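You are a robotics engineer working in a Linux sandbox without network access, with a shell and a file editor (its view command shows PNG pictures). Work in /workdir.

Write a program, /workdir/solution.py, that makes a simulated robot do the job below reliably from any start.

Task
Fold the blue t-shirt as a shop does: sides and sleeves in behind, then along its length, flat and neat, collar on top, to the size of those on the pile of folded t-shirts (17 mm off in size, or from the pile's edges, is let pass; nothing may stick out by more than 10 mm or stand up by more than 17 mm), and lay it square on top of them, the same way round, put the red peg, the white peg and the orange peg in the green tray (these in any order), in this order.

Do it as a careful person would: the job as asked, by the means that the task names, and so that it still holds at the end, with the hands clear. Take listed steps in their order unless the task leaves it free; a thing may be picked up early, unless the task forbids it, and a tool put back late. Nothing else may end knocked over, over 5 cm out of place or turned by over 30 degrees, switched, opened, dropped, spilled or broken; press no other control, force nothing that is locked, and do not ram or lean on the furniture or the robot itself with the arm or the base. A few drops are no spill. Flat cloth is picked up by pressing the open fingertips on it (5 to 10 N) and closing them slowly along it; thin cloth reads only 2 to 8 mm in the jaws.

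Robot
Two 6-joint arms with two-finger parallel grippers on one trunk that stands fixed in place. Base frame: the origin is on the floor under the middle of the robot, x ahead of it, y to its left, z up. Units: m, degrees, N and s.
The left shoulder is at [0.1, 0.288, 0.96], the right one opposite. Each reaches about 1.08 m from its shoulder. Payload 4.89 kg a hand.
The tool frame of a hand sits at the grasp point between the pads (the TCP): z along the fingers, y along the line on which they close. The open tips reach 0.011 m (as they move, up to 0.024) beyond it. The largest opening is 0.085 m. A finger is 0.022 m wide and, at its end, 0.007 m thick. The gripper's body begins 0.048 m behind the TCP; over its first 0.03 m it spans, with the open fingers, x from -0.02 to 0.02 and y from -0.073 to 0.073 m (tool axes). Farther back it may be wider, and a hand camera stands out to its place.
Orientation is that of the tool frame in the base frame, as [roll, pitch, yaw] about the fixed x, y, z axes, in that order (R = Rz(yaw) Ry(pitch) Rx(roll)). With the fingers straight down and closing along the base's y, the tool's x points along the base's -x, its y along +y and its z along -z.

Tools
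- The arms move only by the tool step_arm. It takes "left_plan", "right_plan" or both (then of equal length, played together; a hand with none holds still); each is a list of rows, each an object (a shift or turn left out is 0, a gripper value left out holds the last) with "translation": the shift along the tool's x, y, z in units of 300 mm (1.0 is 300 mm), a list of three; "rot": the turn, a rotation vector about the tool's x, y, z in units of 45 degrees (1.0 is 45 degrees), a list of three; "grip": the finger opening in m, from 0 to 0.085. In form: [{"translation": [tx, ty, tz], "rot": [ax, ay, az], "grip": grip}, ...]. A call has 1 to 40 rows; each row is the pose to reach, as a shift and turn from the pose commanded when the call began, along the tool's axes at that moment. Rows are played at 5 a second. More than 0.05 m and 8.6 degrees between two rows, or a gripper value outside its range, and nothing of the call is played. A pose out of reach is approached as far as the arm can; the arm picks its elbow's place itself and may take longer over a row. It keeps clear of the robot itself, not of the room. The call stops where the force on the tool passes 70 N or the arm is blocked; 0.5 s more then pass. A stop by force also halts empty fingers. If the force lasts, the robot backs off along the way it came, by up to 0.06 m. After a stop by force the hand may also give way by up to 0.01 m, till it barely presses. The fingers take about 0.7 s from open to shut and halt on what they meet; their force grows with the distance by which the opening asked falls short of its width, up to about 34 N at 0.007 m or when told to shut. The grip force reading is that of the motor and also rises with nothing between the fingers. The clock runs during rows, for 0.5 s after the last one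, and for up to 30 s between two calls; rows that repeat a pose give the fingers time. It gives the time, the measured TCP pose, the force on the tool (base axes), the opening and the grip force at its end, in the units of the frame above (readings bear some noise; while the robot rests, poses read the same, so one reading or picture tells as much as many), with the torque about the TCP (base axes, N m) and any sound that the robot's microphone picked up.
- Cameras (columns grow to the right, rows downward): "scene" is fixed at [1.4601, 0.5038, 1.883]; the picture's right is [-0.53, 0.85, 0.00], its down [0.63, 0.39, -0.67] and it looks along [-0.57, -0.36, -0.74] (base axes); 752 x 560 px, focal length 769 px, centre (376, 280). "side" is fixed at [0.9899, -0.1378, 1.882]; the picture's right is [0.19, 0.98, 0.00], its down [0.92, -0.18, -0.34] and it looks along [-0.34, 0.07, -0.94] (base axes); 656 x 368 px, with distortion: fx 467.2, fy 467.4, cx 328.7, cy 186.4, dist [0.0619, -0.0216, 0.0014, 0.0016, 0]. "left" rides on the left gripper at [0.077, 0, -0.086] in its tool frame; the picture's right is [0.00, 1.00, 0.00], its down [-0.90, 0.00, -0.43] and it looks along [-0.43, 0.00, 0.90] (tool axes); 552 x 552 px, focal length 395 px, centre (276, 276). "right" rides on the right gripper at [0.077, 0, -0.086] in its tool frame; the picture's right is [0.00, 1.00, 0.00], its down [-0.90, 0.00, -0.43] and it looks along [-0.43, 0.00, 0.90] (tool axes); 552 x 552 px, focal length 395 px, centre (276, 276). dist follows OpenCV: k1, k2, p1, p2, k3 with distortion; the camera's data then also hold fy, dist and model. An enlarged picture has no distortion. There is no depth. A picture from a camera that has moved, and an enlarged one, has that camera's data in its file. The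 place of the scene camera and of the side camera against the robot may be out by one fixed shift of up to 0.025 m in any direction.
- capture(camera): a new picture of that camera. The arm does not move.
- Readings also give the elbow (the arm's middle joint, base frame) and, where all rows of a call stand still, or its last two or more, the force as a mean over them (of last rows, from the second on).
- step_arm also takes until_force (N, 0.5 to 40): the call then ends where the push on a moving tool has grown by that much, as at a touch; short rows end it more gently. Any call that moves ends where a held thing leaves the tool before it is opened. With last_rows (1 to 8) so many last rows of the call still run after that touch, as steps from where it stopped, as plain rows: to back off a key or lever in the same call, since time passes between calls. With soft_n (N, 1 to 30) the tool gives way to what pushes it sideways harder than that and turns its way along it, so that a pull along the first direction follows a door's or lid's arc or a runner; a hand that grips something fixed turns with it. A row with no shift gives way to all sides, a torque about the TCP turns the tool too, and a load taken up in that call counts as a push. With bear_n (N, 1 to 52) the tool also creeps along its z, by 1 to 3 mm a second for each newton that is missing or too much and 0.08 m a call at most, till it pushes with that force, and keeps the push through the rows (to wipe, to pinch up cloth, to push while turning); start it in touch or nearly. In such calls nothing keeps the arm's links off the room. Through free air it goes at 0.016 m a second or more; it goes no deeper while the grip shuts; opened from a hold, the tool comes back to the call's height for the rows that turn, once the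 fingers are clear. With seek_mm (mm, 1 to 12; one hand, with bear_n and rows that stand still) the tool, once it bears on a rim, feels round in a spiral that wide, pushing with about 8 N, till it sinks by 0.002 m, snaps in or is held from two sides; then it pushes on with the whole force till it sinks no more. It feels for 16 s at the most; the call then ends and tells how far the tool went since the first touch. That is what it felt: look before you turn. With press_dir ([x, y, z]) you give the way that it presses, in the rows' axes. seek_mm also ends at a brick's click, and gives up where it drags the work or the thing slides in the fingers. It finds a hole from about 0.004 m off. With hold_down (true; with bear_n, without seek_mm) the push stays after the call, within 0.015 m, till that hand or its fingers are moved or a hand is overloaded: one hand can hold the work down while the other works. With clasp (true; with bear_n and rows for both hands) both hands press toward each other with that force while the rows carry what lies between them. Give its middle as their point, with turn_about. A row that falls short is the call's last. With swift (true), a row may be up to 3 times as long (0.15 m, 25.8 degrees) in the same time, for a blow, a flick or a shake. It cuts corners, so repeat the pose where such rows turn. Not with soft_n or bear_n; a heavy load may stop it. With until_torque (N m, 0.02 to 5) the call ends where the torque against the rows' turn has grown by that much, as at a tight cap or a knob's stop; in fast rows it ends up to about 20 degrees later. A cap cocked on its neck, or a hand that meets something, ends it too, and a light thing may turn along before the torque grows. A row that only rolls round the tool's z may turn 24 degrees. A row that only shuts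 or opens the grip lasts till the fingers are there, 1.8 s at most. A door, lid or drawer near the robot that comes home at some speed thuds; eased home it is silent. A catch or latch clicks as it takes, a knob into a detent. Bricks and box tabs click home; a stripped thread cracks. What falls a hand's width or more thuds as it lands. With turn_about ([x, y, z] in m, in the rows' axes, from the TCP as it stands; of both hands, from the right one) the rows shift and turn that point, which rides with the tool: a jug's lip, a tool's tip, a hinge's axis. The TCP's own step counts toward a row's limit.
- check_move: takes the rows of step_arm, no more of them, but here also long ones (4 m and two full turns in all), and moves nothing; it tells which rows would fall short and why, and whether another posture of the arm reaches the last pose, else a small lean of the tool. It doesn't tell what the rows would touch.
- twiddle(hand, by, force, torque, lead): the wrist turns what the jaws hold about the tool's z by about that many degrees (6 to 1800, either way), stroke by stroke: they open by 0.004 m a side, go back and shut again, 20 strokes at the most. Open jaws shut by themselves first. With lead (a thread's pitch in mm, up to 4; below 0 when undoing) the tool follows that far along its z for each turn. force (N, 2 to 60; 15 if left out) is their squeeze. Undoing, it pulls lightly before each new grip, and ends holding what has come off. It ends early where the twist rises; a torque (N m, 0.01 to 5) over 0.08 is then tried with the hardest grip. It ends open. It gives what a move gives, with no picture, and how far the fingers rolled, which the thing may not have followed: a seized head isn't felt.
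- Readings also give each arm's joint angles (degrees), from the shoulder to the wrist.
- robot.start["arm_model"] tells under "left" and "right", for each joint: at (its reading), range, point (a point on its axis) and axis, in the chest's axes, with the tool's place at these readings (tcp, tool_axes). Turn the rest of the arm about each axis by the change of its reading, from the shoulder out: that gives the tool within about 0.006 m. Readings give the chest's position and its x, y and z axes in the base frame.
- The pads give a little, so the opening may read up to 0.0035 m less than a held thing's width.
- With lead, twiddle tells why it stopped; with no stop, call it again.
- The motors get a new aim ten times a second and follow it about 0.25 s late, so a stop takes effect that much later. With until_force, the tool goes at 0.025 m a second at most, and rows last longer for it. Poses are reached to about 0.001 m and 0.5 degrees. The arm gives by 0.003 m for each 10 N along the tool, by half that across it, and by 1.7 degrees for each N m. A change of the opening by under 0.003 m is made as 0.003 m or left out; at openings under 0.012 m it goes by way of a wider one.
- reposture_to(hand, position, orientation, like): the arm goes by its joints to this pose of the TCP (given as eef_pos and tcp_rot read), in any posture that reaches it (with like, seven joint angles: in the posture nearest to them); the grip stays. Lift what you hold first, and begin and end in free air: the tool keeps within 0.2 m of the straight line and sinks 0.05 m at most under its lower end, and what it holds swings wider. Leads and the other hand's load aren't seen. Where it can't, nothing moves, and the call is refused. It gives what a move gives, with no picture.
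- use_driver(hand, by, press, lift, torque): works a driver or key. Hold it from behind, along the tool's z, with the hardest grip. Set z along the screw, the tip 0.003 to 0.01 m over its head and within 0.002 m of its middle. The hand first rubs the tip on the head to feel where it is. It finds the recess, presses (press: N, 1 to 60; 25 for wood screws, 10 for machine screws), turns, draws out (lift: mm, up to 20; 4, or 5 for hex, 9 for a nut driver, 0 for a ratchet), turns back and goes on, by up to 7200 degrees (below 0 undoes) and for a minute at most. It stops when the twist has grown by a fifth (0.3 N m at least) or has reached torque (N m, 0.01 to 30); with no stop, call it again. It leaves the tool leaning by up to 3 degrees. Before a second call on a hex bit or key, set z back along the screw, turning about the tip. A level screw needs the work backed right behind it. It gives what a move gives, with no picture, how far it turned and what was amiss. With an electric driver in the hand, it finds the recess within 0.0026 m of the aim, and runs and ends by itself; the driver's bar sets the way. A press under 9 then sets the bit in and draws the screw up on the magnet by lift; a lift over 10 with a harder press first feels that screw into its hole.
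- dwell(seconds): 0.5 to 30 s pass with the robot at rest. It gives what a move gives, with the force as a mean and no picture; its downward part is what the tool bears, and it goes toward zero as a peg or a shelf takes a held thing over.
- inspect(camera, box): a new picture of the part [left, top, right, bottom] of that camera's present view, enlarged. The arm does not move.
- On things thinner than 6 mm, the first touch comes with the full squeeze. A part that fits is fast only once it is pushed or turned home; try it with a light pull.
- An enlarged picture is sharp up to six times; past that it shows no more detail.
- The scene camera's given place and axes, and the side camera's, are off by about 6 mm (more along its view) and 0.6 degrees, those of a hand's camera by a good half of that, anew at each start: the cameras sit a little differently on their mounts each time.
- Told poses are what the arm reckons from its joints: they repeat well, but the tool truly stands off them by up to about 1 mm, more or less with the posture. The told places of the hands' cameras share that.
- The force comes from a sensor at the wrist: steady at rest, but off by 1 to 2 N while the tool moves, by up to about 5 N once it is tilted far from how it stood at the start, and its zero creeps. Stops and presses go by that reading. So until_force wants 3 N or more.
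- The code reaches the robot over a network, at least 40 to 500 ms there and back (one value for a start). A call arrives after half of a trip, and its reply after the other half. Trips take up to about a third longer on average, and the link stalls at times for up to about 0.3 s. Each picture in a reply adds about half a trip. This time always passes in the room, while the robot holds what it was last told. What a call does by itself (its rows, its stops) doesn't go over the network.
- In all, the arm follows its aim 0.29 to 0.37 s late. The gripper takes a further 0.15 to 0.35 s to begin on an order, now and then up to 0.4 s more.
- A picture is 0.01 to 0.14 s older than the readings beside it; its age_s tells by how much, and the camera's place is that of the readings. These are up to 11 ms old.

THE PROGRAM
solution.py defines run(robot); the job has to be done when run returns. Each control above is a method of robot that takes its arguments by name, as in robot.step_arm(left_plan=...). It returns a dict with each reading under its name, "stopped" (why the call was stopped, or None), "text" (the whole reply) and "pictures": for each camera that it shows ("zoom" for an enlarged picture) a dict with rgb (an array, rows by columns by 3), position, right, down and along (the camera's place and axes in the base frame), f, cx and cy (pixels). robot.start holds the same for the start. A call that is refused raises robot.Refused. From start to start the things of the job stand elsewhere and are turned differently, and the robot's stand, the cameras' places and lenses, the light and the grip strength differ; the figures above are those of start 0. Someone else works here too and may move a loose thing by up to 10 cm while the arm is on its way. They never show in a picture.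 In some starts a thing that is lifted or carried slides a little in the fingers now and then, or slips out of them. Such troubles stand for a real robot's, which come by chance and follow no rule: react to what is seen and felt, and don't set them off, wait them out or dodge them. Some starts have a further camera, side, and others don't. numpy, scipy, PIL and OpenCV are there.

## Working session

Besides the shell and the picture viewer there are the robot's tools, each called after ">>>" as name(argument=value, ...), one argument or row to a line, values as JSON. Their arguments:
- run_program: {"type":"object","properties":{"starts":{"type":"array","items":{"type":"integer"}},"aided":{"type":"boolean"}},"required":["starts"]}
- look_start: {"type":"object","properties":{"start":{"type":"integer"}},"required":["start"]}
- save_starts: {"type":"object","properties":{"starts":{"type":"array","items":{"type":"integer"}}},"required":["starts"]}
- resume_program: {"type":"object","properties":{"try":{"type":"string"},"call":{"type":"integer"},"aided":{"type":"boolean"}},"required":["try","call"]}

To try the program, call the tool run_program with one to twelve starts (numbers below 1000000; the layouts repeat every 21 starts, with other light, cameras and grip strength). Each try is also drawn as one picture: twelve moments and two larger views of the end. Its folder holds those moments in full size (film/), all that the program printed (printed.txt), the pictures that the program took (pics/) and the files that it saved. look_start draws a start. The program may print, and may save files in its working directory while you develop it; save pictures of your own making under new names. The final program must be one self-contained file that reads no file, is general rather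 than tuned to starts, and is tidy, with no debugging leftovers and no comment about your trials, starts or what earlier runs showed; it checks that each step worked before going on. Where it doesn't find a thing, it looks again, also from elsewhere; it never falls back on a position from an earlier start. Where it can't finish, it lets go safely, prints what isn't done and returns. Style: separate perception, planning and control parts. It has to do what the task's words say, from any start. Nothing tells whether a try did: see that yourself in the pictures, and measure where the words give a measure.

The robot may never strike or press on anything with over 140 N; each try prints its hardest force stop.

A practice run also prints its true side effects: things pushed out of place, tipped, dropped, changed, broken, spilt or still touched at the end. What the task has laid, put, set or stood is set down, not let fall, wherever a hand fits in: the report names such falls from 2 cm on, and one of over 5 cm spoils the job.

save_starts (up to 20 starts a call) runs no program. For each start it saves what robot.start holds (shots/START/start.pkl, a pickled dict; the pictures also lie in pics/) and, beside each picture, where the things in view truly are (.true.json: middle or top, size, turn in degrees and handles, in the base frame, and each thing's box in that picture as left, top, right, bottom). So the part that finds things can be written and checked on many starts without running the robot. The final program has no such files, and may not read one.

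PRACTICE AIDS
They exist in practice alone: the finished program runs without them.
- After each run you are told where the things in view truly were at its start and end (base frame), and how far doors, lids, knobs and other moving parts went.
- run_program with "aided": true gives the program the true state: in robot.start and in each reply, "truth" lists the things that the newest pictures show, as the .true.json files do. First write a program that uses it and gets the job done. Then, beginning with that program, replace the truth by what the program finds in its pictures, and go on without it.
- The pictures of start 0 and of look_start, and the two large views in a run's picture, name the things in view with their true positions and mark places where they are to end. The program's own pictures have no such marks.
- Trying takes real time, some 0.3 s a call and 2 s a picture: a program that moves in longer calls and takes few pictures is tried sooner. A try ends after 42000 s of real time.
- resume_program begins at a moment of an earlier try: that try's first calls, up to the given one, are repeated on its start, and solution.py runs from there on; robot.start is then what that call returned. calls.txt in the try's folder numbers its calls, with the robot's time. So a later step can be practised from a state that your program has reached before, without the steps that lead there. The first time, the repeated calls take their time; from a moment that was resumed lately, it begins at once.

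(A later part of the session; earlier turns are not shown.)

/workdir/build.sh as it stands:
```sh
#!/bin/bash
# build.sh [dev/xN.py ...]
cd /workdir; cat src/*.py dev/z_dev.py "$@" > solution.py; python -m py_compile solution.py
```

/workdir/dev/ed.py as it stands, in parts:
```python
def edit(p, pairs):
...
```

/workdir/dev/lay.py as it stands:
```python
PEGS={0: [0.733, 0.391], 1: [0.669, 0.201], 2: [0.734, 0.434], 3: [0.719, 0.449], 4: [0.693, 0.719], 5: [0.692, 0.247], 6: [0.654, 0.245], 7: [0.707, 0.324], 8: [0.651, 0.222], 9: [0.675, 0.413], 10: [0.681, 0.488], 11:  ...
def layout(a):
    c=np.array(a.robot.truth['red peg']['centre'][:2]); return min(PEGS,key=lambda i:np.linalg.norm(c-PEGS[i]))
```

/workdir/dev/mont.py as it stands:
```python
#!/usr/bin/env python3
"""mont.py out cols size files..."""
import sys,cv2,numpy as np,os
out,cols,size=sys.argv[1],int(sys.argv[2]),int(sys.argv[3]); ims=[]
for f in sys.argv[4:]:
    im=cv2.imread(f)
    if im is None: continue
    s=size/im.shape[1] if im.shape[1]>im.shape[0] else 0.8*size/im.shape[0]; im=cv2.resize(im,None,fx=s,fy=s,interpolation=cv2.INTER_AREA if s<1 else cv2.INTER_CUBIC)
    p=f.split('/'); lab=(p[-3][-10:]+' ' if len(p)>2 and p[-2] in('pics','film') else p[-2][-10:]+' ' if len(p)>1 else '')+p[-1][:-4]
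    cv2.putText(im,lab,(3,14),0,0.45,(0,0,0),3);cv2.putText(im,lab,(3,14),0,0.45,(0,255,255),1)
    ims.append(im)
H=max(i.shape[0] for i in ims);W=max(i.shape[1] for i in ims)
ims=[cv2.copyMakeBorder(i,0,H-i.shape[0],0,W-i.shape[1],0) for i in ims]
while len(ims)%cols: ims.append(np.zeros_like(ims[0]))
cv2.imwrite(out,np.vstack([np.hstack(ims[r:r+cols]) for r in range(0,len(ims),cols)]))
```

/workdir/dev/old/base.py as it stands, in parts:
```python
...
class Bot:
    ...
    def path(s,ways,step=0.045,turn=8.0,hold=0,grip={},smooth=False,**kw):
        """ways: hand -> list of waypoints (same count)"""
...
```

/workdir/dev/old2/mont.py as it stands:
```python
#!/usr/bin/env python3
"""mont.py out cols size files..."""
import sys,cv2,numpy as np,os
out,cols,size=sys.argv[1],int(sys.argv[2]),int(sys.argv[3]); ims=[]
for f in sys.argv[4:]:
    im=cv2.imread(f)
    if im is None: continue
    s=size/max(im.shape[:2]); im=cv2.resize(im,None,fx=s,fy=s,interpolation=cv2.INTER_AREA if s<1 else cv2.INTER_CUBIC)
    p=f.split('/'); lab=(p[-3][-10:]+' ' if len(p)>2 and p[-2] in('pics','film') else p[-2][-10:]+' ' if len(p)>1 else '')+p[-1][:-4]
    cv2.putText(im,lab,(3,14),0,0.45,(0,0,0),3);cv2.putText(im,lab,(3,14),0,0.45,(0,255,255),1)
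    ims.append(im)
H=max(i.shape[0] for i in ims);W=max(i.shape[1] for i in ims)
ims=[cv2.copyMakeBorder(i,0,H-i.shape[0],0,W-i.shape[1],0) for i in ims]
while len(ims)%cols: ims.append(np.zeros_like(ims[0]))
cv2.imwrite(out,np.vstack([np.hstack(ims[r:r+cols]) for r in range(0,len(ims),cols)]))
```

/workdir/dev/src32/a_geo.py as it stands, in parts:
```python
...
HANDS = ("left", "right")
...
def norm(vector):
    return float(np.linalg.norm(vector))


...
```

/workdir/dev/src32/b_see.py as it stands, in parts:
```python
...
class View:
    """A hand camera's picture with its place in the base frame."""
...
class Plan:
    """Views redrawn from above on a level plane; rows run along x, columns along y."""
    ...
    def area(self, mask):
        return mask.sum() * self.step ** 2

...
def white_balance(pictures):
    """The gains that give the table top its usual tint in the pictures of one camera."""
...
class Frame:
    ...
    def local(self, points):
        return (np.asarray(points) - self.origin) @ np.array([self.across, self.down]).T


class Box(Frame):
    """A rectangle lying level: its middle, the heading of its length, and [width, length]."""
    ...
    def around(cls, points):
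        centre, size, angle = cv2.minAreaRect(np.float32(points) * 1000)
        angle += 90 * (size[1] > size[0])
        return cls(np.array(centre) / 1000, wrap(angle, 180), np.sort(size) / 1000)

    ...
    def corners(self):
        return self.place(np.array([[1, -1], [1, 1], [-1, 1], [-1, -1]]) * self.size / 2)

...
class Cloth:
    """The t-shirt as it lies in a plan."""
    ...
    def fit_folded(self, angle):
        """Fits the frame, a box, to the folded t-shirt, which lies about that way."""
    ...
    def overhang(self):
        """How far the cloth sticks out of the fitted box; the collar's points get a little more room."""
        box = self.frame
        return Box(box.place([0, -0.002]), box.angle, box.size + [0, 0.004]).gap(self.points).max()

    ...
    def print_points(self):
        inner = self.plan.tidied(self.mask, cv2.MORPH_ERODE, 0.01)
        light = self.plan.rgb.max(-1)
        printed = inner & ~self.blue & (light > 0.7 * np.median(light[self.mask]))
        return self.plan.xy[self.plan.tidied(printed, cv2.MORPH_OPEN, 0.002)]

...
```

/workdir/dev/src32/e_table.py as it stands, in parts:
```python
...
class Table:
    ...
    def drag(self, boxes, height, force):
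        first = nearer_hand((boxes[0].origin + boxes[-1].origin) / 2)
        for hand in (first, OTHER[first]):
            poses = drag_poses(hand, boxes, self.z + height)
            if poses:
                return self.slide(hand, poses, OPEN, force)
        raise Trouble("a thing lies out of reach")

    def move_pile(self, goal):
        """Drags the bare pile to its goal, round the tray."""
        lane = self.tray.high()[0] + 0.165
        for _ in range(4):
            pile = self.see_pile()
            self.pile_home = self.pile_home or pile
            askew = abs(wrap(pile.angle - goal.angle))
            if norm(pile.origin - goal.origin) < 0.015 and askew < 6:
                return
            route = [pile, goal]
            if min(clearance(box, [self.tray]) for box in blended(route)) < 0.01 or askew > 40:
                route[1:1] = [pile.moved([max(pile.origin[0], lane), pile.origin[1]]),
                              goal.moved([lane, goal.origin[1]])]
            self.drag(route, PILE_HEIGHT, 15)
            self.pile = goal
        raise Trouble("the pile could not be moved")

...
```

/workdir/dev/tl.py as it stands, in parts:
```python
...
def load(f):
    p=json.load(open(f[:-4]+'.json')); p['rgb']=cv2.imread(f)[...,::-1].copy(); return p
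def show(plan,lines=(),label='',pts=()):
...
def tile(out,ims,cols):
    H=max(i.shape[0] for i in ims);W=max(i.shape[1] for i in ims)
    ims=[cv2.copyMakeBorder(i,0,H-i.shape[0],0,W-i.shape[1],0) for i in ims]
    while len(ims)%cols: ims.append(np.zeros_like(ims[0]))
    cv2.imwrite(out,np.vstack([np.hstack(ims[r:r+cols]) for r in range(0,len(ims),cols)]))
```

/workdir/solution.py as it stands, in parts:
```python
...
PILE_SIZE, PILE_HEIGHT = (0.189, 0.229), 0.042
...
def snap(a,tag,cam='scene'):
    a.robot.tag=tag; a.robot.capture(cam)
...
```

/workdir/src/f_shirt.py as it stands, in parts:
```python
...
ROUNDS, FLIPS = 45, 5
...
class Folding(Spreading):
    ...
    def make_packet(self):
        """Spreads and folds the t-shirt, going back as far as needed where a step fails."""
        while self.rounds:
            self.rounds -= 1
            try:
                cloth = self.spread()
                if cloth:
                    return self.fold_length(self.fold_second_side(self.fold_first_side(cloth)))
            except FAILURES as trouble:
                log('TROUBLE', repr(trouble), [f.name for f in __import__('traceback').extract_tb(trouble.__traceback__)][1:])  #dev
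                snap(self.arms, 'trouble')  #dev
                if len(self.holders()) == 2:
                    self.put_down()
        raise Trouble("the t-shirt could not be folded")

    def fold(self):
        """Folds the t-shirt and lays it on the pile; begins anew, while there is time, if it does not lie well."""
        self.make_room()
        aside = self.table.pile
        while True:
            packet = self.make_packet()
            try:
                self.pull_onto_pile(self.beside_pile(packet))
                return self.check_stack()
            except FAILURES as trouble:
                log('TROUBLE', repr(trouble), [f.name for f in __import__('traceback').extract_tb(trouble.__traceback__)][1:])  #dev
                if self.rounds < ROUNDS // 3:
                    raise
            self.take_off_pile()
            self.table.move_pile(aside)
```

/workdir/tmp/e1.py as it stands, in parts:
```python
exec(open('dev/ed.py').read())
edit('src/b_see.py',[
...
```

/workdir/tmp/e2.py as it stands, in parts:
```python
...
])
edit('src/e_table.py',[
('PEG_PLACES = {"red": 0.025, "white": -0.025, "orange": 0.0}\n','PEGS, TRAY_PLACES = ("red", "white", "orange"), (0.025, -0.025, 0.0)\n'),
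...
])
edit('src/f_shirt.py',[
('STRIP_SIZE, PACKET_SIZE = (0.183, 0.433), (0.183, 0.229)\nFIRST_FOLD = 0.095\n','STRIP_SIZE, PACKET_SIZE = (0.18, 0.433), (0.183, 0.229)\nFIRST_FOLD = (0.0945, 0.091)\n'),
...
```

```bash
cd /workdir && cat > /tmp/e.py <<'E'
exec(open('dev/ed.py').read())
edit('src/e_table.py',[
("self.drag(route, PILE_HEIGHT, 15)","self.drag(route, PILE_HEIGHT, 21)"),
('"""Drags the bare pile to its goal, round the tray."""','"""Drags the bare pile to its goal, round the tray, pressing firmly enough to keep its t-shirts together."""'),
])
E
python /tmp/e.py
./build.sh dev/lay.py; (timeout 550 python dev/fake3.py "[0,4,11,13,16]" 1 2>&1 | tail -12 | cut -c1-200) & (mkdir -p /tmp/f2 && timeout 550 python dev/fake3.py "[0,4,11,13,16]" -1 2>&1 | tail -12 | cut -c1-200); wait
./final.sh; awk 'length>120' solution.py; grep -n "log(\|snap(\|\.tag\|#dev" solution.py; python -m pyflakes solution.py 2>/dev/null; python - <<'E'
import ast,re,collections
s=open('/workdir/solution.py').read(); t=ast.parse(s)
names=[n.name for n in ast.walk(t) if isinstance(n,(ast.FunctionDef,ast.ClassDef))]+[x.id for n in t.body if isinstance(n,ast.Assign) for x in ast.walk(n.targets[0]) if isinstance(x,ast.Name)]
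print([n for n in names if len(re.findall(r'\b'+n+r'\b',s))<2], len(s.split('\n')))
E
```

```text
layout 13
  pile [ 0.896 -0.762] 187.0 basket [0.902 0.019] -4.0 tray 0.68 -0.79
   park [ 0.65 -0.42]   park [ 0.65 -0.47]   park [ 0.65 -0.52]   push (('right', 90, 0), array([ 0.904, -0.613]), np.float64(180.0)) [-0.186  0.563] 83.0
   push (('right', 90, 0), array([ 0.897, -0.77 ]), np.float64(187.5)) [0.008 0.149] -7.0
   push False [ 0.001 -0.008] 0.5
  clock 547 calls 323 cpu 3
layout 16
  pile [ 0.909 -0.734] 213.0 basket [ 0.899 -0.008] 14.0 tray 0.68 -0.79
   park [ 0.65 -0.42]   park [ 0.65 -0.47]   park [ 0.65 -0.52]   push (('right', 90, 0), array([ 0.899, -0.581]), np.float64(172.5)) [-0.199  0.535] 57.0
   push (('right', 90, 0), array([ 0.92 , -0.736]), np.float64(210.0)) [-0.01   0.153] -40.5
   push False [ 0.011 -0.002] -3.0
  clock 541 calls 318 cpu 3
   park [ 0.65 -0.42]   park [ 0.65 -0.47]   park [ 0.65 -0.52]   pinch off left -10 [ 0.918 -0.038] 0
   push (('right', 90, 0), array([ 0.904, -0.613]), np.float64(180.0)) [-0.186  0.563] 83.0
   push (('right', 90, 0), array([ 0.897, -0.77 ]), np.float64(187.5)) [0.008 0.149] -7.0
   push False [ 0.001 -0.008] 0.5
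  clock 557 calls 323 cpu 3
layout 16
  pile [ 0.909 -0.734] 213.0 basket [ 0.899 -0.008] 14.0 tray 0.68 -0.79
   park [ 0.65 -0.42]   park [ 0.65 -0.47]   park [ 0.65 -0.52]   pinch off left -10 [ 0.918 -0.038] 0
   push (('right', 90, 0), array([ 0.899, -0.581]), np.float64(172.5)) [-0.199  0.535] 57.0
   push (('right', 90, 0), array([ 0.92 , -0.736]), np.float64(210.0)) [-0.01   0.153] -40.5
   push False [ 0.011 -0.002] -3.0
  clock 551 calls 318 cpu 3
246:    red, green, blue = np.log(channels(rgb) + 2)
660:            light = np.log(plan.rgb.sum(-1, dtype=np.float32) + 10)
[] 1842
```

```bash
cd /workdir && cat > /tmp/e.py <<'E'
exec(open('dev/ed.py').read())
edit('src/f_shirt.py',[
("""                snap(self.arms, 'trouble')  #dev
""","""                snap(self.arms, 'trouble')  #dev
                print(f"Trying again, as {trouble}.")
"""),
("""                if self.rounds < ROUNDS // 3:
                    raise
""","""                if self.rounds < ROUNDS // 3:
                    raise
                print(f"Beginning anew, as {trouble}.")
"""),
])
E
python /tmp/e.py; ./build.sh dev/lay.py; (timeout 550 python dev/fake3.py "list(range(0,20,2))" 1 2>&1 | grep -iE "layout|short|trouble|not done|reach|error|anew|again" | tr '\n' ' ' | cut -c1-900; echo) & (timeout 550 python dev/fake3.py "list(range(1,20,2))" -1 2>&1 | grep -iE "layout|short|trouble|not done|reach|error|anew|again" | tr '\n' ' '| cut -c1-900; echo); wait
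./final.sh; awk 'length>120' solution.py; rm -rf dev/src38; cp -r src dev/src38; cp solution.py dev/src38/solution.txt; ls runs/032_start98/pics | head -6; ls runs/032_start98/pics | wc -l; ls runs/032_start98/v*.png | wc -l
```

```text
layout 1 layout 3 layout 5 layout 7 layout 9 layout 11 TROUBLE Trouble('a part of the t-shirt lies out of reach') ['spread', 'lay_by_side', 'pinch_pose'] Trying again, as a part of the t-shirt lies out of reach. layout 13 layout 15 layout 17 layout 19 

layout 0 layout 2 layout 4 layout 6 layout 8 layout 10 layout 12 layout 14 layout 16 layout 18 

000_left.json
000_left.png
000_right.json
000_right.png
000_scene.json
000_scene.png
150
69
```

>>> run_program(
  starts=[108,109,110,111,112,113,114,115,116,117,118,119],
)

```text
start 108: the program ran to its end; ended at 852 s after 447 calls; force stops 0; side effects: none; picture: runs/038_start108/film.png
truly, at the start (base frame, m): blue t-shirt middle [0.968, 0.371, 0.775], its own corners (two of the hem, then the upper outer ends) [[1.013, 0.345, 0.747], [0.949, 0.359, 0.747], [0.88, 0.361, 0.747], [1.037, 0.401, 0.747]], the middle of its top edge [0.915, 0.392, 0.768], 20% lying open; red peg middle [0.719, 0.449, 0.748], turned -3.0 degrees; peg dish top [0.73, -0.44, 0.744], turned -90.0 degrees; white peg middle [0.699, 0.401, 0.748], turned 3.0 degrees; orange peg middle [0.743, 0.192, 0.748], turned -125.0 degrees
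truly, at the end (base frame, m): blue t-shirt middle [0.974, -0.396, 0.793], its own corners (two of the hem, then the upper outer ends) [[1.017, -0.32, 0.792], [1.056, -0.393, 0.788], [0.985, -0.329, 0.802], [1.01, -0.313, 0.794]], the middle of its top edge [1.079, -0.336, 0.778], 30% lying open; red peg middle [0.752, -0.44, 0.752], turned -90.0 degrees; peg dish top [0.727, -0.44, 0.744], turned -90.0 degrees; white peg middle [0.697, -0.441, 0.752], turned -90.0 degrees; orange peg middle [0.724, -0.438, 0.752], turned 90.0 degrees; green tray middle [0.727, -0.44, 0.757], turned -90.0 degrees
Beginning anew, as the t-shirt is not folded neatly to size.

start 109: the program ran to its end; ended at 1413 s after 677 calls; force stops 0; side effects: none; picture: runs/038_start109/film.png
truly, at the start (base frame, m): blue t-shirt middle [0.905, 0.592, 0.775], its own corners (two of the hem, then the upper outer ends) [[0.952, 0.569, 0.747], [0.887, 0.578, 0.747], [0.819, 0.576, 0.747], [0.973, 0.625, 0.747]], the middle of its top edge [0.851, 0.609, 0.768], 21% lying open; red peg middle [0.693, 0.719, 0.748], turned 66.0 degrees; peg dish top [0.68, -0.19, 0.744], turned -90.0 degrees; white peg middle [0.665, 0.61, 0.748], turned 17.0 degrees; orange peg middle [0.707, 0.486, 0.748], turned -101.0 degrees
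truly, at the end (base frame, m): blue t-shirt middle [0.955, -0.068, 0.793], its own corners (two of the hem, then the upper outer ends) [[1.006, -0.014, 0.787], [1.028, -0.082, 0.79], [1.05, -0.091, 0.785], [1.018, -0.084, 0.802]], the middle of its top edge [1.064, -0.005, 0.779], 30% lying open; red peg middle [0.669, -0.197, 0.752], turned -90.0 degrees; peg dish top [0.673, -0.19, 0.744], turned -90.0 degrees; white peg middle [0.642, -0.194, 0.752], turned -90.0 degrees; orange peg middle [0.697, -0.194, 0.752], turned 90.0 degrees
Beginning anew, as the t-shirt is not folded neatly to size.
Trying again, as the first side is not folded straight.

start 110: the program ran to its end; ended at 2223 s after 1006 calls; force stops 1, the hardest at 70 N; side effects: none; picture: runs/038_start110/film.png
truly, at the start (base frame, m): blue t-shirt middle [0.872, 0.066, 0.775], its own corners (two of the hem, then the upper outer ends) [[0.92, 0.046, 0.747], [0.854, 0.052, 0.747], [0.786, 0.046, 0.747], [0.938, 0.103, 0.747]], the middle of its top edge [0.817, 0.082, 0.768], 20% lying open; red peg middle [0.692, 0.246, 0.748], turned 32.0 degrees; peg dish top [0.68, -0.69, 0.744], turned -90.0 degrees; white peg middle [0.658, 0.099, 0.748], turned -5.0 degrees; orange peg middle [0.691, 0.001, 0.748], turned -102.0 degrees
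truly, at the end (base frame, m): blue t-shirt middle [0.649, 0.023, 0.752], its own corners (two of the hem, then the upper outer ends) [[0.615, 0.071, 0.75], [0.686, 0.065, 0.746], [0.612, 0.076, 0.759], [0.685, 0.088, 0.744]], the middle of its top edge [0.664, 0.155, 0.742], 29% lying open; red peg middle [0.656, -0.531, 0.748], turned 0.0 degrees; peg dish top [0.68, -0.69, 0.744], turned -90.0 degrees; white peg middle [0.651, -0.476, 0.748], turned 0.0 degrees; orange peg middle [0.661, -0.421, 0.748], turned -180.0 degrees; green tray middle [0.68, -0.69, 0.757], turned -90.0 degrees
Beginning anew, as the t-shirt is not folded neatly to size.
Beginning anew, as the t-shirt is not folded neatly to size.
Beginning anew, as the t-shirt is not folded neatly to size.
Beginning anew, as the t-shirt is not folded neatly to size.
Beginning anew, as the t-shirt is not folded neatly to size.
Not done: folding the t-shirt onto the pile; the t-shirt is not folded neatly to size.
Not done: putting the pegs in the tray, which comes after the t-shirt.

start 111: the program ran to its end; ended at 734 s after 357 calls; force stops 0; side effects: none; picture: runs/038_start111/film.png
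truly, at the start (base frame, m): blue t-shirt middle [0.907, 0.119, 0.775], its own corners (two of the hem, then the upper outer ends) [[0.958, 0.11, 0.747], [0.893, 0.1, 0.747], [0.829, 0.079, 0.747], [0.962, 0.17, 0.747]], the middle of its top edge [0.85, 0.12, 0.768], 20% lying open; red peg middle [0.654, 0.245, 0.748], turned 92.0 degrees; peg dish top [0.68, -0.69, 0.744], turned -90.0 degrees; white peg middle [0.65, 0.168, 0.748], turned -3.0 degrees; orange peg middle [0.64, 0.069, 0.748], turned 117.0 degrees
truly, at the end (base frame, m): blue t-shirt middle [1.014, -0.693, 0.794], its own corners (two of the hem, then the upper outer ends) [[1.092, -0.661, 0.788], [1.059, -0.755, 0.791], [1.053, -0.777, 0.793], [1.079, -0.712, 0.792]], the middle of its top edge [1.13, -0.724, 0.773], 31% lying open; red peg middle [0.716, -0.685, 0.752], turned -89.0 degrees; peg dish top [0.684, -0.69, 0.744], turned -90.0 degrees; white peg middle [0.661, -0.686, 0.752], turned -90.0 degrees; orange peg middle [0.689, -0.688, 0.752], turned -90.0 degrees; green tray middle [0.684, -0.69, 0.757], turned -90.0 degrees

start 112: the program ran to its end; ended at 698 s after 364 calls; force stops 0; side effects: none; picture: runs/038_start112/film.png
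truly, at the start (base frame, m): blue t-shirt middle [0.951, 0.151, 0.775], its own corners (two of the hem, then the upper outer ends) [[1.002, 0.141, 0.747], [0.937, 0.133, 0.747], [0.872, 0.114, 0.747], [1.008, 0.201, 0.747]], the middle of its top edge [0.894, 0.154, 0.768], 20% lying open; red peg middle [0.707, 0.324, 0.748], turned 123.0 degrees; peg dish top [0.73, -0.64, 0.744], turned -90.0 degrees; white peg middle [0.704, 0.193, 0.748], turned 11.0 degrees; orange peg middle [0.701, 0.1, 0.748], turned -42.0 degrees; wicker basket middle [0.954, 0.146, 0.775], turned 11.0 degrees
truly, at the end (base frame, m): blue t-shirt middle [0.949, -0.603, 0.793], its own corners (two of the hem, then the upper outer ends) [[1.015, -0.569, 0.791], [1.022, -0.633, 0.788], [0.98, -0.564, 0.805], [1.004, -0.554, 0.79]], the middle of its top edge [1.069, -0.594, 0.783], 30% lying open; red peg middle [0.755, -0.644, 0.752], turned 90.0 degrees; peg dish top [0.729, -0.64, 0.744], turned -90.0 degrees; white peg middle [0.701, -0.645, 0.752], turned -90.0 degrees; orange peg middle [0.728, -0.644, 0.752], turned -90.0 degrees; green tray middle [0.729, -0.64, 0.757], turned -90.0 degrees

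start 113: the program ran to its end; ended at 587 s after 308 calls; force stops 0; side effects: none; picture: runs/038_start113/film.png
truly, at the start (base frame, m): blue t-shirt middle [0.904, 0.129, 0.775], its own corners (two of the hem, then the upper outer ends) [[0.95, 0.105, 0.747], [0.885, 0.116, 0.747], [0.817, 0.116, 0.747], [0.972, 0.161, 0.747]], the middle of its top edge [0.85, 0.149, 0.768], 20% lying open; red peg middle [0.651, 0.222, 0.748], turned -29.0 degrees; peg dish top [0.68, -0.69, 0.744], turned -90.0 degrees; white peg middle [0.669, 0.101, 0.748], turned -12.0 degrees; orange peg middle [0.748, -0.121, 0.748], turned -115.0 degrees
truly, at the end (base frame, m): blue t-shirt middle [0.911, -0.697, 0.795], its own corners (two of the hem, then the upper outer ends) [[0.984, -0.673, 0.796], [0.97, -0.736, 0.794], [0.97, -0.652, 0.799], [0.971, -0.711, 0.786]], the middle of its top edge [1.017, -0.742, 0.782], 27% lying open; red peg middle [0.701, -0.697, 0.752], turned -90.0 degrees; peg dish top [0.677, -0.69, 0.744], turned -90.0 degrees; white peg middle [0.645, -0.697, 0.752], turned -90.0 degrees; orange peg middle [0.668, -0.697, 0.752], turned 90.0 degrees; green tray middle [0.677, -0.69, 0.757], turned -90.0 degrees

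start 114: the program ran to its end; ended at 657 s after 317 calls; force stops 0; side effects: none; picture: runs/038_start114/film.png
truly, at the start (base frame, m): blue t-shirt middle [0.904, 0.298, 0.775], its own corners (two of the hem, then the upper outer ends) [[0.95, 0.272, 0.747], [0.885, 0.285, 0.747], [0.817, 0.288, 0.747], [0.974, 0.327, 0.747]], the middle of its top edge [0.852, 0.319, 0.768], 20% lying open; red peg middle [0.675, 0.414, 0.748], turned -71.0 degrees; peg dish top [0.68, -0.49, 0.744], turned -90.0 degrees; white peg middle [0.664, 0.322, 0.748], turned 6.0 degrees; orange peg middle [0.662, 0.114, 0.748], turned -89.0 degrees; wicker basket middle [0.905, 0.292, 0.775], turned -7.0 degrees
truly, at the end (base frame, m): blue t-shirt middle [0.943, -0.429, 0.793], its own corners (two of the hem, then the upper outer ends) [[1.02, -0.424, 0.789], [0.983, -0.467, 0.788], [1.013, -0.39, 0.797], [1.016, -0.445, 0.787]], the middle of its top edge [1.066, -0.467, 0.776], 30% lying open; red peg middle [0.661, -0.486, 0.752], turned -91.0 degrees; peg dish top [0.683, -0.49, 0.744], turned -90.0 degrees; white peg middle [0.689, -0.487, 0.752], turned -90.0 degrees; orange peg middle [0.716, -0.488, 0.752], turned 90.0 degrees; green tray middle [0.683, -0.49, 0.757], turned -90.0 degrees

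start 115: the program ran to its end; ended at 519 s after 267 calls; force stops 0; side effects: none; picture: runs/038_start115/film.png
truly, at the start (base frame, m): blue t-shirt middle [0.903, 0.449, 0.775], its own corners (two of the hem, then the upper outer ends) [[0.952, 0.431, 0.747], [0.886, 0.434, 0.747], [0.818, 0.426, 0.747], [0.967, 0.489, 0.747]], the middle of its top edge [0.848, 0.462, 0.768], 20% lying open; red peg middle [0.681, 0.488, 0.748], turned 77.0 degrees; peg dish top [0.68, -0.39, 0.744], turned -90.0 degrees; white peg middle [0.679, 0.384, 0.748], turned -22.0 degrees; orange peg middle [0.715, 0.27, 0.748], turned -90.0 degrees; wicker basket middle [0.905, 0.444, 0.775], turned 2.0 degrees
truly, at the end (base frame, m): blue t-shirt middle [0.914, -0.296, 0.794], its own corners (two of the hem, then the upper outer ends) [[0.983, -0.298, 0.786], [0.967, -0.332, 0.793], [0.975, -0.257, 0.798], [0.983, -0.295, 0.79]], the middle of its top edge [1.039, -0.309, 0.779], 29% lying open; red peg middle [0.648, -0.388, 0.752], turned 90.0 degrees; peg dish top [0.677, -0.39, 0.744], turned -90.0 degrees; white peg middle [0.677, -0.382, 0.752], turned 88.0 degrees; orange peg middle [0.702, -0.386, 0.752], turned -89.0 degrees; green tray middle [0.677, -0.39, 0.757], turned -90.0 degrees

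start 116: the program ran to its end; ended at 480 s after 242 calls; force stops 0; side effects: none; picture: runs/038_start116/film.png
truly, at the start (base frame, m): blue t-shirt middle [0.95, 0.536, 0.775], its own corners (two of the hem, then the upper outer ends) [[0.995, 0.51, 0.747], [0.93, 0.524, 0.747], [0.862, 0.527, 0.747], [1.02, 0.564, 0.747]], the middle of its top edge [0.897, 0.558, 0.768], 20% lying open; red peg middle [0.715, 0.6, 0.748], turned -18.0 degrees; peg dish top [0.73, -0.24, 0.744], turned -90.0 degrees; white peg middle [0.696, 0.542, 0.748], turned 0.0 degrees; orange peg middle [0.717, 0.467, 0.748], turned -79.0 degrees
truly, at the end (base frame, m): blue t-shirt middle [0.954, -0.2, 0.793], its own corners (two of the hem, then the upper outer ends) [[1.005, -0.152, 0.786], [1.021, -0.211, 0.787], [0.985, -0.126, 0.802], [0.99, -0.187, 0.79]], the middle of its top edge [1.067, -0.138, 0.783], 32% lying open; red peg middle [0.719, -0.241, 0.752], turned -88.0 degrees; peg dish top [0.725, -0.24, 0.744], turned -90.0 degrees; white peg middle [0.692, -0.243, 0.752], turned -91.0 degrees; orange peg middle [0.748, -0.246, 0.752], turned -89.0 degrees

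start 117: the program ran to its end; ended at 1542 s after 656 calls; force stops 0; side effects: none; picture: runs/038_start117/film.png
truly, at the start (base frame, m): blue t-shirt middle [0.896, 0.055, 0.775], its own corners (two of the hem, then the upper outer ends) [[0.943, 0.034, 0.747], [0.878, 0.041, 0.747], [0.81, 0.038, 0.747], [0.962, 0.091, 0.747]], the middle of its top edge [0.841, 0.072, 0.768], 21% lying open; red peg middle [0.742, 0.236, 0.748], turned 20.0 degrees; peg dish top [0.68, -0.74, 0.744], turned -90.0 degrees; white peg middle [0.683, 0.124, 0.748], turned -101.0 degrees; orange peg middle [0.784, -0.163, 0.748], turned 38.0 degrees
truly, at the end (base frame, m): blue t-shirt middle [0.895, -0.609, 0.792], its own corners (two of the hem, then the upper outer ends) [[0.949, -0.565, 0.788], [0.935, -0.641, 0.787], [0.957, -0.56, 0.794], [0.975, -0.6, 0.783]], the middle of its top edge [1.03, -0.604, 0.767], 32% lying open; red peg middle [0.713, -0.74, 0.752], turned -90.0 degrees; peg dish top [0.682, -0.74, 0.744], turned -90.0 degrees; white peg middle [0.658, -0.742, 0.752], turned 90.0 degrees; orange peg middle [0.687, -0.741, 0.752], turned -89.0 degrees; green tray middle [0.682, -0.74, 0.757], turned -90.0 degrees
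Beginning anew, as the t-shirt is not folded neatly to size.

start 118: the program ran to its end; ended at 666 s after 352 calls; force stops 0; side effects: none; picture: runs/038_start118/film.png
truly, at the start (base frame, m): blue t-shirt middle [0.901, 0.025, 0.775], its own corners (two of the hem, then the upper outer ends) [[0.947, 0.001, 0.747], [0.882, 0.011, 0.747], [0.814, 0.011, 0.747], [0.969, 0.057, 0.747]], the middle of its top edge [0.847, 0.044, 0.768], 20% lying open; red peg middle [0.694, 0.081, 0.748], turned 74.0 degrees; peg dish top [0.68, -0.79, 0.744], turned -90.0 degrees; white peg middle [0.667, -0.006, 0.748], turned -12.0 degrees; orange peg middle [0.679, -0.102, 0.748], turned 159.0 degrees; wicker basket middle [0.902, 0.019, 0.775], turned -4.0 degrees
truly, at the end (base frame, m): blue t-shirt middle [0.891, -0.773, 0.793], its own corners (two of the hem, then the upper outer ends) [[0.941, -0.707, 0.786], [0.939, -0.797, 0.791], [0.962, -0.809, 0.786], [0.96, -0.803, 0.799]], the middle of its top edge [1.022, -0.755, 0.779], 31% lying open; red peg middle [0.712, -0.786, 0.752], turned -89.0 degrees; peg dish top [0.682, -0.79, 0.744], turned -90.0 degrees; white peg middle [0.658, -0.787, 0.752], turned -90.0 degrees; orange peg middle [0.685, -0.785, 0.752], turned 90.0 degrees; green tray middle [0.682, -0.79, 0.757], turned -90.0 degrees

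start 119: the program ran to its end; ended at 1370 s after 654 calls; force stops 0; side effects: tee pile was pushed out of place; tee pile was pushed out of place; picture: runs/038_start119/film.png
truly, at the start (base frame, m): blue t-shirt middle [0.91, 0.088, 0.775], its own corners (two of the hem, then the upper outer ends) [[0.958, 0.068, 0.747], [0.892, 0.073, 0.747], [0.824, 0.067, 0.747], [0.975, 0.126, 0.747]], the middle of its top edge [0.855, 0.102, 0.768], 20% lying open; red peg middle [0.676, 0.232, 0.748], turned 69.0 degrees; peg dish top [0.68, -0.74, 0.744], turned -90.0 degrees; white peg middle [0.654, 0.05, 0.748], turned 11.0 degrees; orange peg middle [0.742, -0.119, 0.748], turned -107.0 degrees
truly, at the end (base frame, m): blue t-shirt middle [0.697, -0.206, 0.793], its own corners (two of the hem, then the upper outer ends) [[0.659, -0.153, 0.79], [0.718, -0.158, 0.788], [0.649, -0.148, 0.8], [0.675, -0.14, 0.784]], the middle of its top edge [0.692, -0.075, 0.784], 30% lying open; red peg middle [0.699, -0.749, 0.752], turned -90.0 degrees; peg dish top [0.676, -0.74, 0.744], turned -90.0 degrees; white peg middle [0.645, -0.75, 0.752], turned -90.0 degrees; orange peg middle [0.673, -0.751, 0.752], turned 91.0 degrees; green tray middle [0.676, -0.74, 0.757], turned -90.0 degrees
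Beginning anew, as the t-shirt does not lie flat on the pile.
Trying again, as the t-shirt slipped out of the fingers.
Not done: putting the pile back; the pile could not be pushed back.
```

```bash
cd /workdir; for d in runs/038_start*; do echo "== $d $(tail -1 $d/calls.txt)"; cat $d/printed.txt; done
```

```text
== runs/038_start108 447 852.3 s step_arm
Beginning anew, as the t-shirt is not folded neatly to size.
== runs/038_start109 677 1413.2 s step_arm
Beginning anew, as the t-shirt is not folded neatly to size.
Trying again, as the first side is not folded straight.
== runs/038_start110 1006 2222.6 s step_arm
Beginning anew, as the t-shirt is not folded neatly to size.
Beginning anew, as the t-shirt is not folded neatly to size.
Beginning anew, as the t-shirt is not folded neatly to size.
Beginning anew, as the t-shirt is not folded neatly to size.
Beginning anew, as the t-shirt is not folded neatly to size.
Not done: folding the t-shirt onto the pile; the t-shirt is not folded neatly to size.
Not done: putting the pegs in the tray, which comes after the t-shirt.
== runs/038_start111 357 733.8 s step_arm
== runs/038_start112 364 698.2 s step_arm
== runs/038_start113 308 586.5 s step_arm
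== runs/038_start114 317 656.4 s step_arm
== runs/038_start115 267 519.0 s step_arm
== runs/038_start116 242 479.5 s step_arm
== runs/038_start117 656 1541.8 s step_arm
Beginning anew, as the t-shirt is not folded neatly to size.
== runs/038_start118 352 666.4 s step_arm
== runs/038_start119 654 1369.5 s step_arm
Beginning anew, as the t-shirt does not lie flat on the pile.
Trying again, as the t-shirt slipped out of the fingers.
Not done: putting the pile back; the pile could not be pushed back.
```

```bash
cd /workdir; ls runs/038_start110/pics | grep png | tr '\n' ' ' | cut -c1-600; echo; ls runs/038_start110/pics | wc -l; grep -c capture runs/038_start110/calls.txt; cat runs/038_start110/pics/$(ls runs/038_start110/pics | grep json | tail -1); echo; ls runs/038_start119/pics | grep png | tail -40 | tr '\n' ' '; head -3 runs/038_start110/calls.txt
```

```text
000_left.png 000_right.png 000_scene.png 000_side.png 002_left.png 003_right.png 006_left.png 007_right.png 009_left.png 010_right.png 013_left.png 015_right.png 021_right.png 029_right.png 041_right.png 043_right.png 055_right.png 057_right.png 070_right.png 073_left.png 075_left.png 085_right.png 088_right.png 100_left.png 1011_right.png 1025_right.png 1038_right.png 1047_right.png 1056_right.png 1063_left.png 1066_right.png 1069_left.png 1077_left.png 110_left.png 115_left.png 117_left.png 126_left.png 128_left.png 143_left.png 153_right.png 155_right.png 164_right.png 167_right.png 180_lef

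326
159
{"position": [0.6622, 0.1225, 1.3086], "right": [0.0085, 0.994, -0.1092], "down": [0.9002, 0.0399, 0.4337], "along": [0.4354, -0.102, -0.8945], "f": 395.1, "cx": 276.0, "cy": 276.0, "age_s": 0.074}
553_left.png 560_left.png 562_left.png 564_left.png 566_right.png 573_right.png 575_left.png 584_right.png 587_right.png 593_right.png 595_right.png 597_right.png 600_right.png 605_right.png 610_right.png 615_right.png 621_right.png 626_right.png 631_right.png 636_right.png 641_right.png 646_right.png 652_right.png 655_left.png 663_left.png 666_right.png 668_right.png 677_right.png 679_right.png 681_right.png 683_right.png 693_right.png 695_right.png 697_right.png 699_right.png 708_right.png 710_right.png 712_right.png 714_right.png 716_right.png 1 2.6 s step_arm
2 2.8 s capture
3 3.1 s capture
```

```bash
cd /workdir && cat > dev/t_clean.py <<'E'
"""re-measure the packets in the pictures of a clean run"""
exec(open('/workdir/dev/tl.py').read())
def log(*a): pass
def pics(d):
    F=sorted([f for f in glob.glob(d+'/pics/*.png') if f[-8:-4] in('left','ight')],key=lambda f:int(os.path.basename(f).split('_')[0]))[2:]
    G={h:white_balance([load(f) for f in F[:6] if h in os.path.basename(f)]) for h in HANDS}
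    for f in F:
        n,h=os.path.basename(f)[:-4].split('_'); yield int(n),h,f,G[h]
def aim(p,z):
    d=np.array(p['along'])*np.cos(np.radians(13.5))-np.array(p['down'])*np.sin(np.radians(13.5))
    t=(z-p['position'][2])/d[2]; return t,(p['position']+t*d)[:2]
if __name__=='__main__':
  ims=[]
  for d in sorted(glob.glob(sys.argv[1])):
    print(d)
    for n,h,f,g in pics(d):
        p=json.load(open(f[:-4]+'.json'))
        for kind,z,dist in (('packet',0.754,0.3616),('pile',0.796,0.3616),('strip',0.748,0.4432)):
            t,xy=aim(p,z)
            if abs(t-dist)>0.005 or xy[0]>0.82: continue
            plan=Plan([View(load(f),g)],xy,z,0.75*dist,0.0015); c=Cloth(plan,plan.seen)
            if plan.area(c.mask)<0.025 or norm(c.points.mean(0)-xy)>(0.03 if kind=='pile' else 0.2): continue
            b=Box.around(c.points); pp=c.print_points()
            ang=b.angle if kind=='strip' or not len(pp) else b.angle+180*(b.local(pp.mean(0))[1]<0)
            try: c.fit_folded(ang)
            except Exception as e: print(n,e); continue
            b=c.frame
            if kind=='packet' and abs(abs(b.origin[1]-xy[1])-0.05)<0.008 and abs(b.origin[0]-xy[0]-0.02)<0.008: continue
            print(f'  {n:4d} {h[0]} {kind:6s} aim {xy} at {b.origin} {b.angle%360:.0f} {b.size} out {c.overhang():.4f}')
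            pl=Plan(plan.views,b.origin,z,0.14,0.0011)
            if kind!='strip': ims.append(show(pl,[],f'{d[-3:]} {n} {kind[:2]} {b.size[0]:.3f}x{b.size[1]:.3f} o{c.overhang()*1000:.0f}',b.corners()))
  tile('/workdir/tmp/m.png',ims,7)
E
python dev/t_clean.py 'runs/038_start110'
```

```text
runs/038_start110
   248 r strip  aim [ 0.735 -0.093] at [ 0.735 -0.101] 89 [0.184 0.419] out 0.0074
   258 r packet aim [ 0.732 -0.221] at [ 0.735 -0.256] 90 [0.181 0.238] out 0.0043
   264 l packet aim [0.718 0.066] at [0.721 0.061] 273 [0.188 0.243] out 0.0044
   348 r strip  aim [ 0.724 -0.1  ] at [ 0.731 -0.108] 270 [0.182 0.426] out 0.0068
   358 r packet aim [ 0.732 -0.229] at [ 0.743 -0.293] 78 [0.185 0.215] out 0.0081
   365 l packet aim [0.718 0.063] at [0.724 0.063] 273 [0.188 0.218] out 0.0066
   411 l packet aim [0.725 0.061] at [0.723 0.077] 273 [0.188 0.246] out 0.0050
   562 r strip  aim [ 0.727 -0.101] at [ 0.726 -0.106] 272 [0.188 0.423] out 0.0043
   573 r packet aim [ 0.731 -0.228] at [ 0.735 -0.261] 90 [0.195 0.234] out 0.0037
   579 l packet aim [0.719 0.064] at [0.728 0.059] 265 [0.199 0.241] out 0.0028
   659 r strip  aim [ 0.716 -0.088] at [ 0.725 -0.091] 272 [0.181 0.423] out 0.0036
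   673 r packet aim [ 0.73  -0.211] at [ 0.733 -0.245] 91 [0.18  0.235] out 0.0040
   679 l packet aim [0.718 0.063] at [0.726 0.062] 266 [0.184 0.244] out 0.0044
   876 r strip  aim [ 0.731 -0.092] at [ 0.721 -0.097] 277 [0.186 0.424] out 0.0068
   891 l packet aim [0.716 0.063] at [0.721 0.071] 277 [0.197 0.231] out 0.0044
   897 l packet aim [0.718 0.064] at [0.718 0.067] 271 [0.198 0.232] out 0.0042
   932 l packet aim [0.719 0.068] at [0.718 0.066] 271 [0.197 0.232] out 0.0055
  1047 r strip  aim [ 0.729 -0.093] at [ 0.721 -0.103] 276 [0.182 0.423] out 0.0033
  1056 r packet aim [ 0.734 -0.222] at [ 0.741 -0.261] 97 [0.185 0.237] out 0.0046
  1063 l packet aim [0.719 0.064] at [0.728 0.061] 269 [0.189 0.244] out 0.0044
```

View /workdir/tmp/m.png

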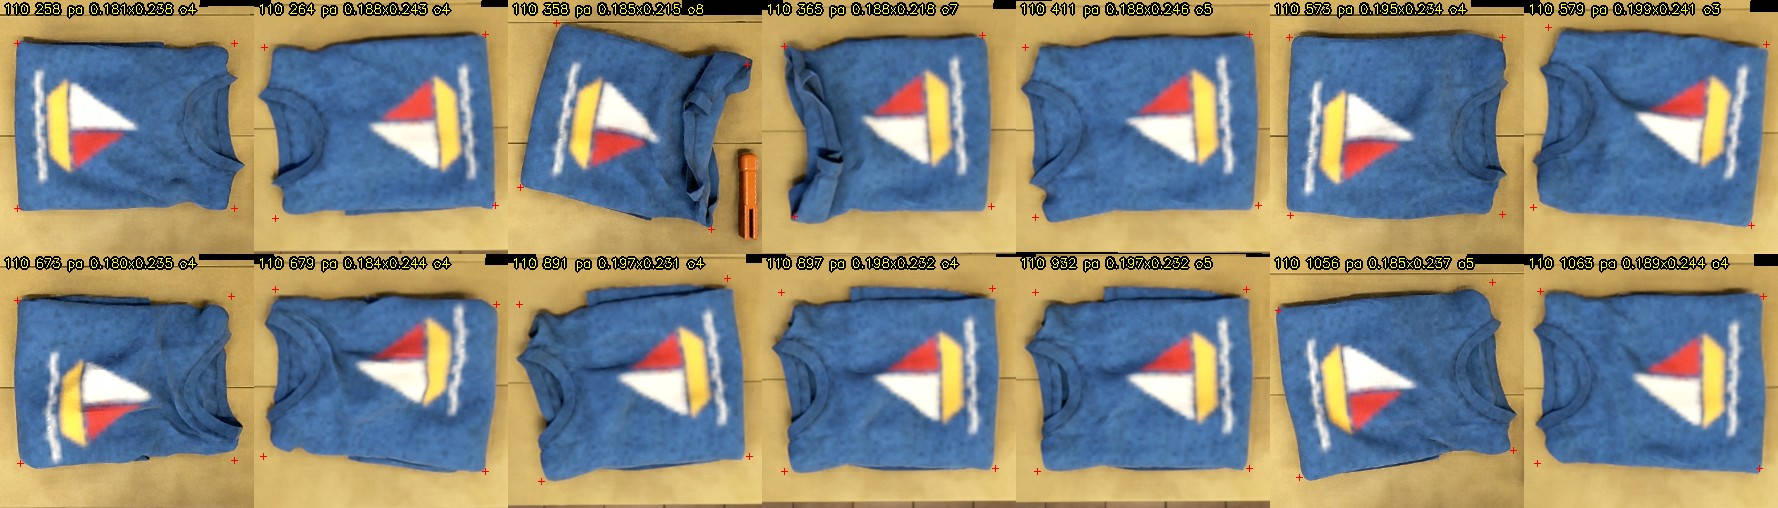

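```bash
cd /workdir && python dev/t_clean.py 'runs/038_start1[01][1-9]' | grep -v strip | sed 's/aim \[[^]]*\] //'
```

```text
runs/038_start108
   228 r packet at [ 0.761 -0.074] 93 [0.191 0.232] out 0.0061
   235 l packet at [0.757 0.062] 256 [0.19  0.233] out 0.0118
   332 r packet at [ 0.758 -0.043] 101 [0.18  0.225] out 0.0036
   339 l packet at [0.752 0.069] 265 [0.183 0.229] out 0.0055
   345 l packet at [0.752 0.068] 265 [0.183 0.231] out 0.0056
   351 l packet at [0.753 0.068] 266 [0.182 0.232] out 0.0062
   366 l packet at [0.753 0.067] 266 [0.182 0.232] out 0.0067
   381 r pile   at [ 0.743 -0.192] 85 [0.181 0.221] out 0.0081
runs/038_start109
   215 l packet at [0.713 0.028] 93 [0.185 0.223] out 0.0062
   222 l packet at [0.703 0.282] 266 [0.184 0.224] out 0.0074
   228 l packet at [0.704 0.287] 268 [0.182 0.227] out 0.0094
   261 l packet at [0.704 0.287] 268 [0.183 0.227] out 0.0098
   602 l packet at [0.713 0.292] 270 [0.177 0.221] out 0.0053
   649 l packet at [0.713 0.293] 270 [0.176 0.221] out 0.0062
   672 l pile   at [0.719 0.026] 266 [0.185 0.219] out 0.0060
   676 l pile   at [0.719 0.024] 86 [0.186 0.216] out 0.0123
runs/038_start111
   242 l packet at [0.729 0.064] 269 [0.191 0.219] out 0.0075
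   248 l packet at [0.715 0.062] 270 [0.193 0.217] out 0.0061
   290 l packet at [0.716 0.062] 270 [0.192 0.219] out 0.0053
   313 r pile   at [ 0.733 -0.199] 87 [0.194 0.223] out 0.0106
   316 r pile   at [ 0.733 -0.199] 87 [0.192 0.222] out 0.0113
runs/038_start112
   205 r packet at [ 0.771 -0.257] 90 [0.186 0.234] out 0.0022
   212 l packet at [0.752 0.074] 286 [0.188 0.234] out 0.0031
   218 l packet at [0.76  0.066] 274 [0.188 0.234] out 0.0024
   268 l packet at [0.76  0.067] 274 [0.189 0.235] out 0.0026
   308 r pile   at [ 0.779 -0.206] 274 [0.191 0.227] out 0.0035
runs/038_start113
   214 r packet at [ 0.715 -0.242] 92 [0.172 0.22 ] out 0.0094
   220 l packet at [0.701 0.062] 266 [0.174 0.22 ] out 0.0064
   237 l packet at [0.7   0.062] 266 [0.174 0.22 ] out 0.0067
   251 r pile   at [ 0.678 -0.195] 85 [0.175 0.212] out 0.0083
runs/038_start114
   189 r packet at [ 0.729 -0.075] 92 [0.183 0.237] out 0.0039
   196 l packet at [0.717 0.063] 264 [0.179 0.233] out 0.0070
   202 l packet at [0.713 0.065] 267 [0.178 0.233] out 0.0079
   233 l packet at [0.714 0.064] 267 [0.179 0.235] out 0.0069
   247 r pile   at [ 0.714 -0.204] 90 [0.183 0.228] out 0.0084
   250 r pile   at [ 0.714 -0.204] 90 [0.183 0.228] out 0.0084
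runs/038_start115
   152 r packet at [ 0.717 -0.072] 98 [0.177 0.237] out 0.0045
   159 l packet at [0.706 0.097] 265 [0.177 0.232] out 0.0039
   165 l packet at [0.708 0.098] 266 [0.177 0.234] out 0.0035
   172 l packet at [0.707 0.097] 268 [0.176 0.235] out 0.0035
   188 l packet at [0.707 0.096] 268 [0.176 0.234] out 0.0035
   202 r pile   at [ 0.704 -0.164] 84 [0.18  0.226] out 0.0107
runs/038_start116
   162 l packet at [ 0.768 -0.024] 91 [0.194 0.23 ] out 0.0041
   169 l packet at [0.757 0.239] 86 [0.191 0.224] out 0.0149
   175 l packet at [0.755 0.246] 268 [0.189 0.233] out 0.0059
   200 l packet at [0.754 0.247] 269 [0.19  0.232] out 0.0060
   215 r pile   at [ 0.753 -0.027] 86 [0.191 0.226] out 0.0158
runs/038_start117
   457 r packet at [ 0.74  -0.287] 88 [0.186 0.243] out 0.0036
   463 l packet at [0.717 0.06 ] 273 [0.185 0.243] out 0.0038
   584 r packet at [ 0.732 -0.266] 94 [0.179 0.225] out 0.0048
   591 l packet at [0.72  0.061] 265 [0.178 0.226] out 0.0050
   597 l packet at [0.717 0.064] 267 [0.177 0.23 ] out 0.0053
   612 l packet at [0.718 0.064] 267 [0.178 0.23 ] out 0.0051
   627 r pile   at [ 0.711 -0.212] 273 [0.181 0.235] out 0.0037
runs/038_start118
   225 l packet at [0.732 0.074] 269 [0.185 0.23 ] out 0.0057
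   232 l packet at [0.714 0.066] 270 [0.186 0.23 ] out 0.0053
   282 l packet at [0.714 0.066] 270 [0.186 0.23 ] out 0.0052
   314 r pile   at [ 0.723 -0.201] 268 [0.192 0.238] out 0.0055
runs/038_start119
   178 r packet at [ 0.712 -0.24 ] 99 [0.183 0.231] out 0.0090
   185 l packet at [0.702 0.057] 83 [0.182 0.223] out 0.0205
   192 l packet at [0.706 0.064] 267 [0.182 0.23 ] out 0.0083
   243 l packet at [0.705 0.063] 267 [0.182 0.233] out 0.0066
   547 r packet at [ 0.706 -0.256] 90 [0.185 0.237] out 0.0036
   553 l packet at [0.701 0.063] 276 [0.185 0.239] out 0.0050
   560 l packet at [0.704 0.065] 272 [0.186 0.239] out 0.0055
   575 l packet at [0.704 0.064] 272 [0.187 0.239] out 0.0049
   597 r pile   at [ 0.704 -0.201] 271 [0.188 0.241] out 0.0055
   600 r pile   at [ 0.703 -0.201] 271 [0.189 0.241] out 0.0041
   605 r pile   at [ 0.704 -0.201] 271 [0.189 0.241] out 0.0042
   652 r pile   at [ 0.698 -0.2  ] 271 [0.189 0.24 ] out 0.0061
```

```bash
cd /workdir && d=runs/038_start119/pics; python dev/mont.py tmp/m2.png 6 300 $(for n in 015 573 597 600 605 610 615 621 626 631 646 652; do ls $d/${n}_*.png; done); ls $d | grep png | sed -n 9,16p | tr '\n' ' '; sed -n 540,585p runs/038_start119/calls.txt | tr '\n' ';'
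```

```text
009_left.png 010_right.png 013_left.png 015_right.png 021_right.png 033_right.png 035_right.png 047_right.png 540 1155.8 s capture;541 1158.2 s step_arm;542 1162.8 s step_arm;543 1165.3 s step_arm;544 1167.9 s step_arm;545 1168.1 s capture;546 1170.4 s step_arm;547 1175.1 s step_arm;548 1176.6 s step_arm;549 1178.3 s step_arm;550 1178.5 s capture;551 1180.8 s step_arm;552 1185.5 s step_arm;553 1187.0 s step_arm;554 1188.7 s step_arm;555 1188.9 s capture;556 1191.1 s step_arm;557 1195.8 s step_arm;558 1197.3 s step_arm;559 1199.1 s step_arm;560 1199.3 s capture;561 1201.6 s step_arm;562 1206.4 s step_arm;563 1207.8 s step_arm;564 1209.6 s step_arm;565 1209.8 s capture;566 1211.9 s step_arm;567 1216.7 s step_arm;568 1218.1 s step_arm;569 1220.1 s step_arm;570 1220.2 s capture;571 1223.3 s step_arm;572 1228.1 s step_arm;573 1230.5 s step_arm;574 1232.3 s step_arm;575 1232.5 s capture;576 1234.5 s step_arm;577 1239.3 s step_arm;578 1240.7 s step_arm;579 1242.4 s step_arm;580 1242.6 s capture;581 1244.8 s step_arm;582 1249.6 s step_arm;583 1251.1 s step_arm;584 1252.8 s step_arm;585 1253.0 s capture;
```

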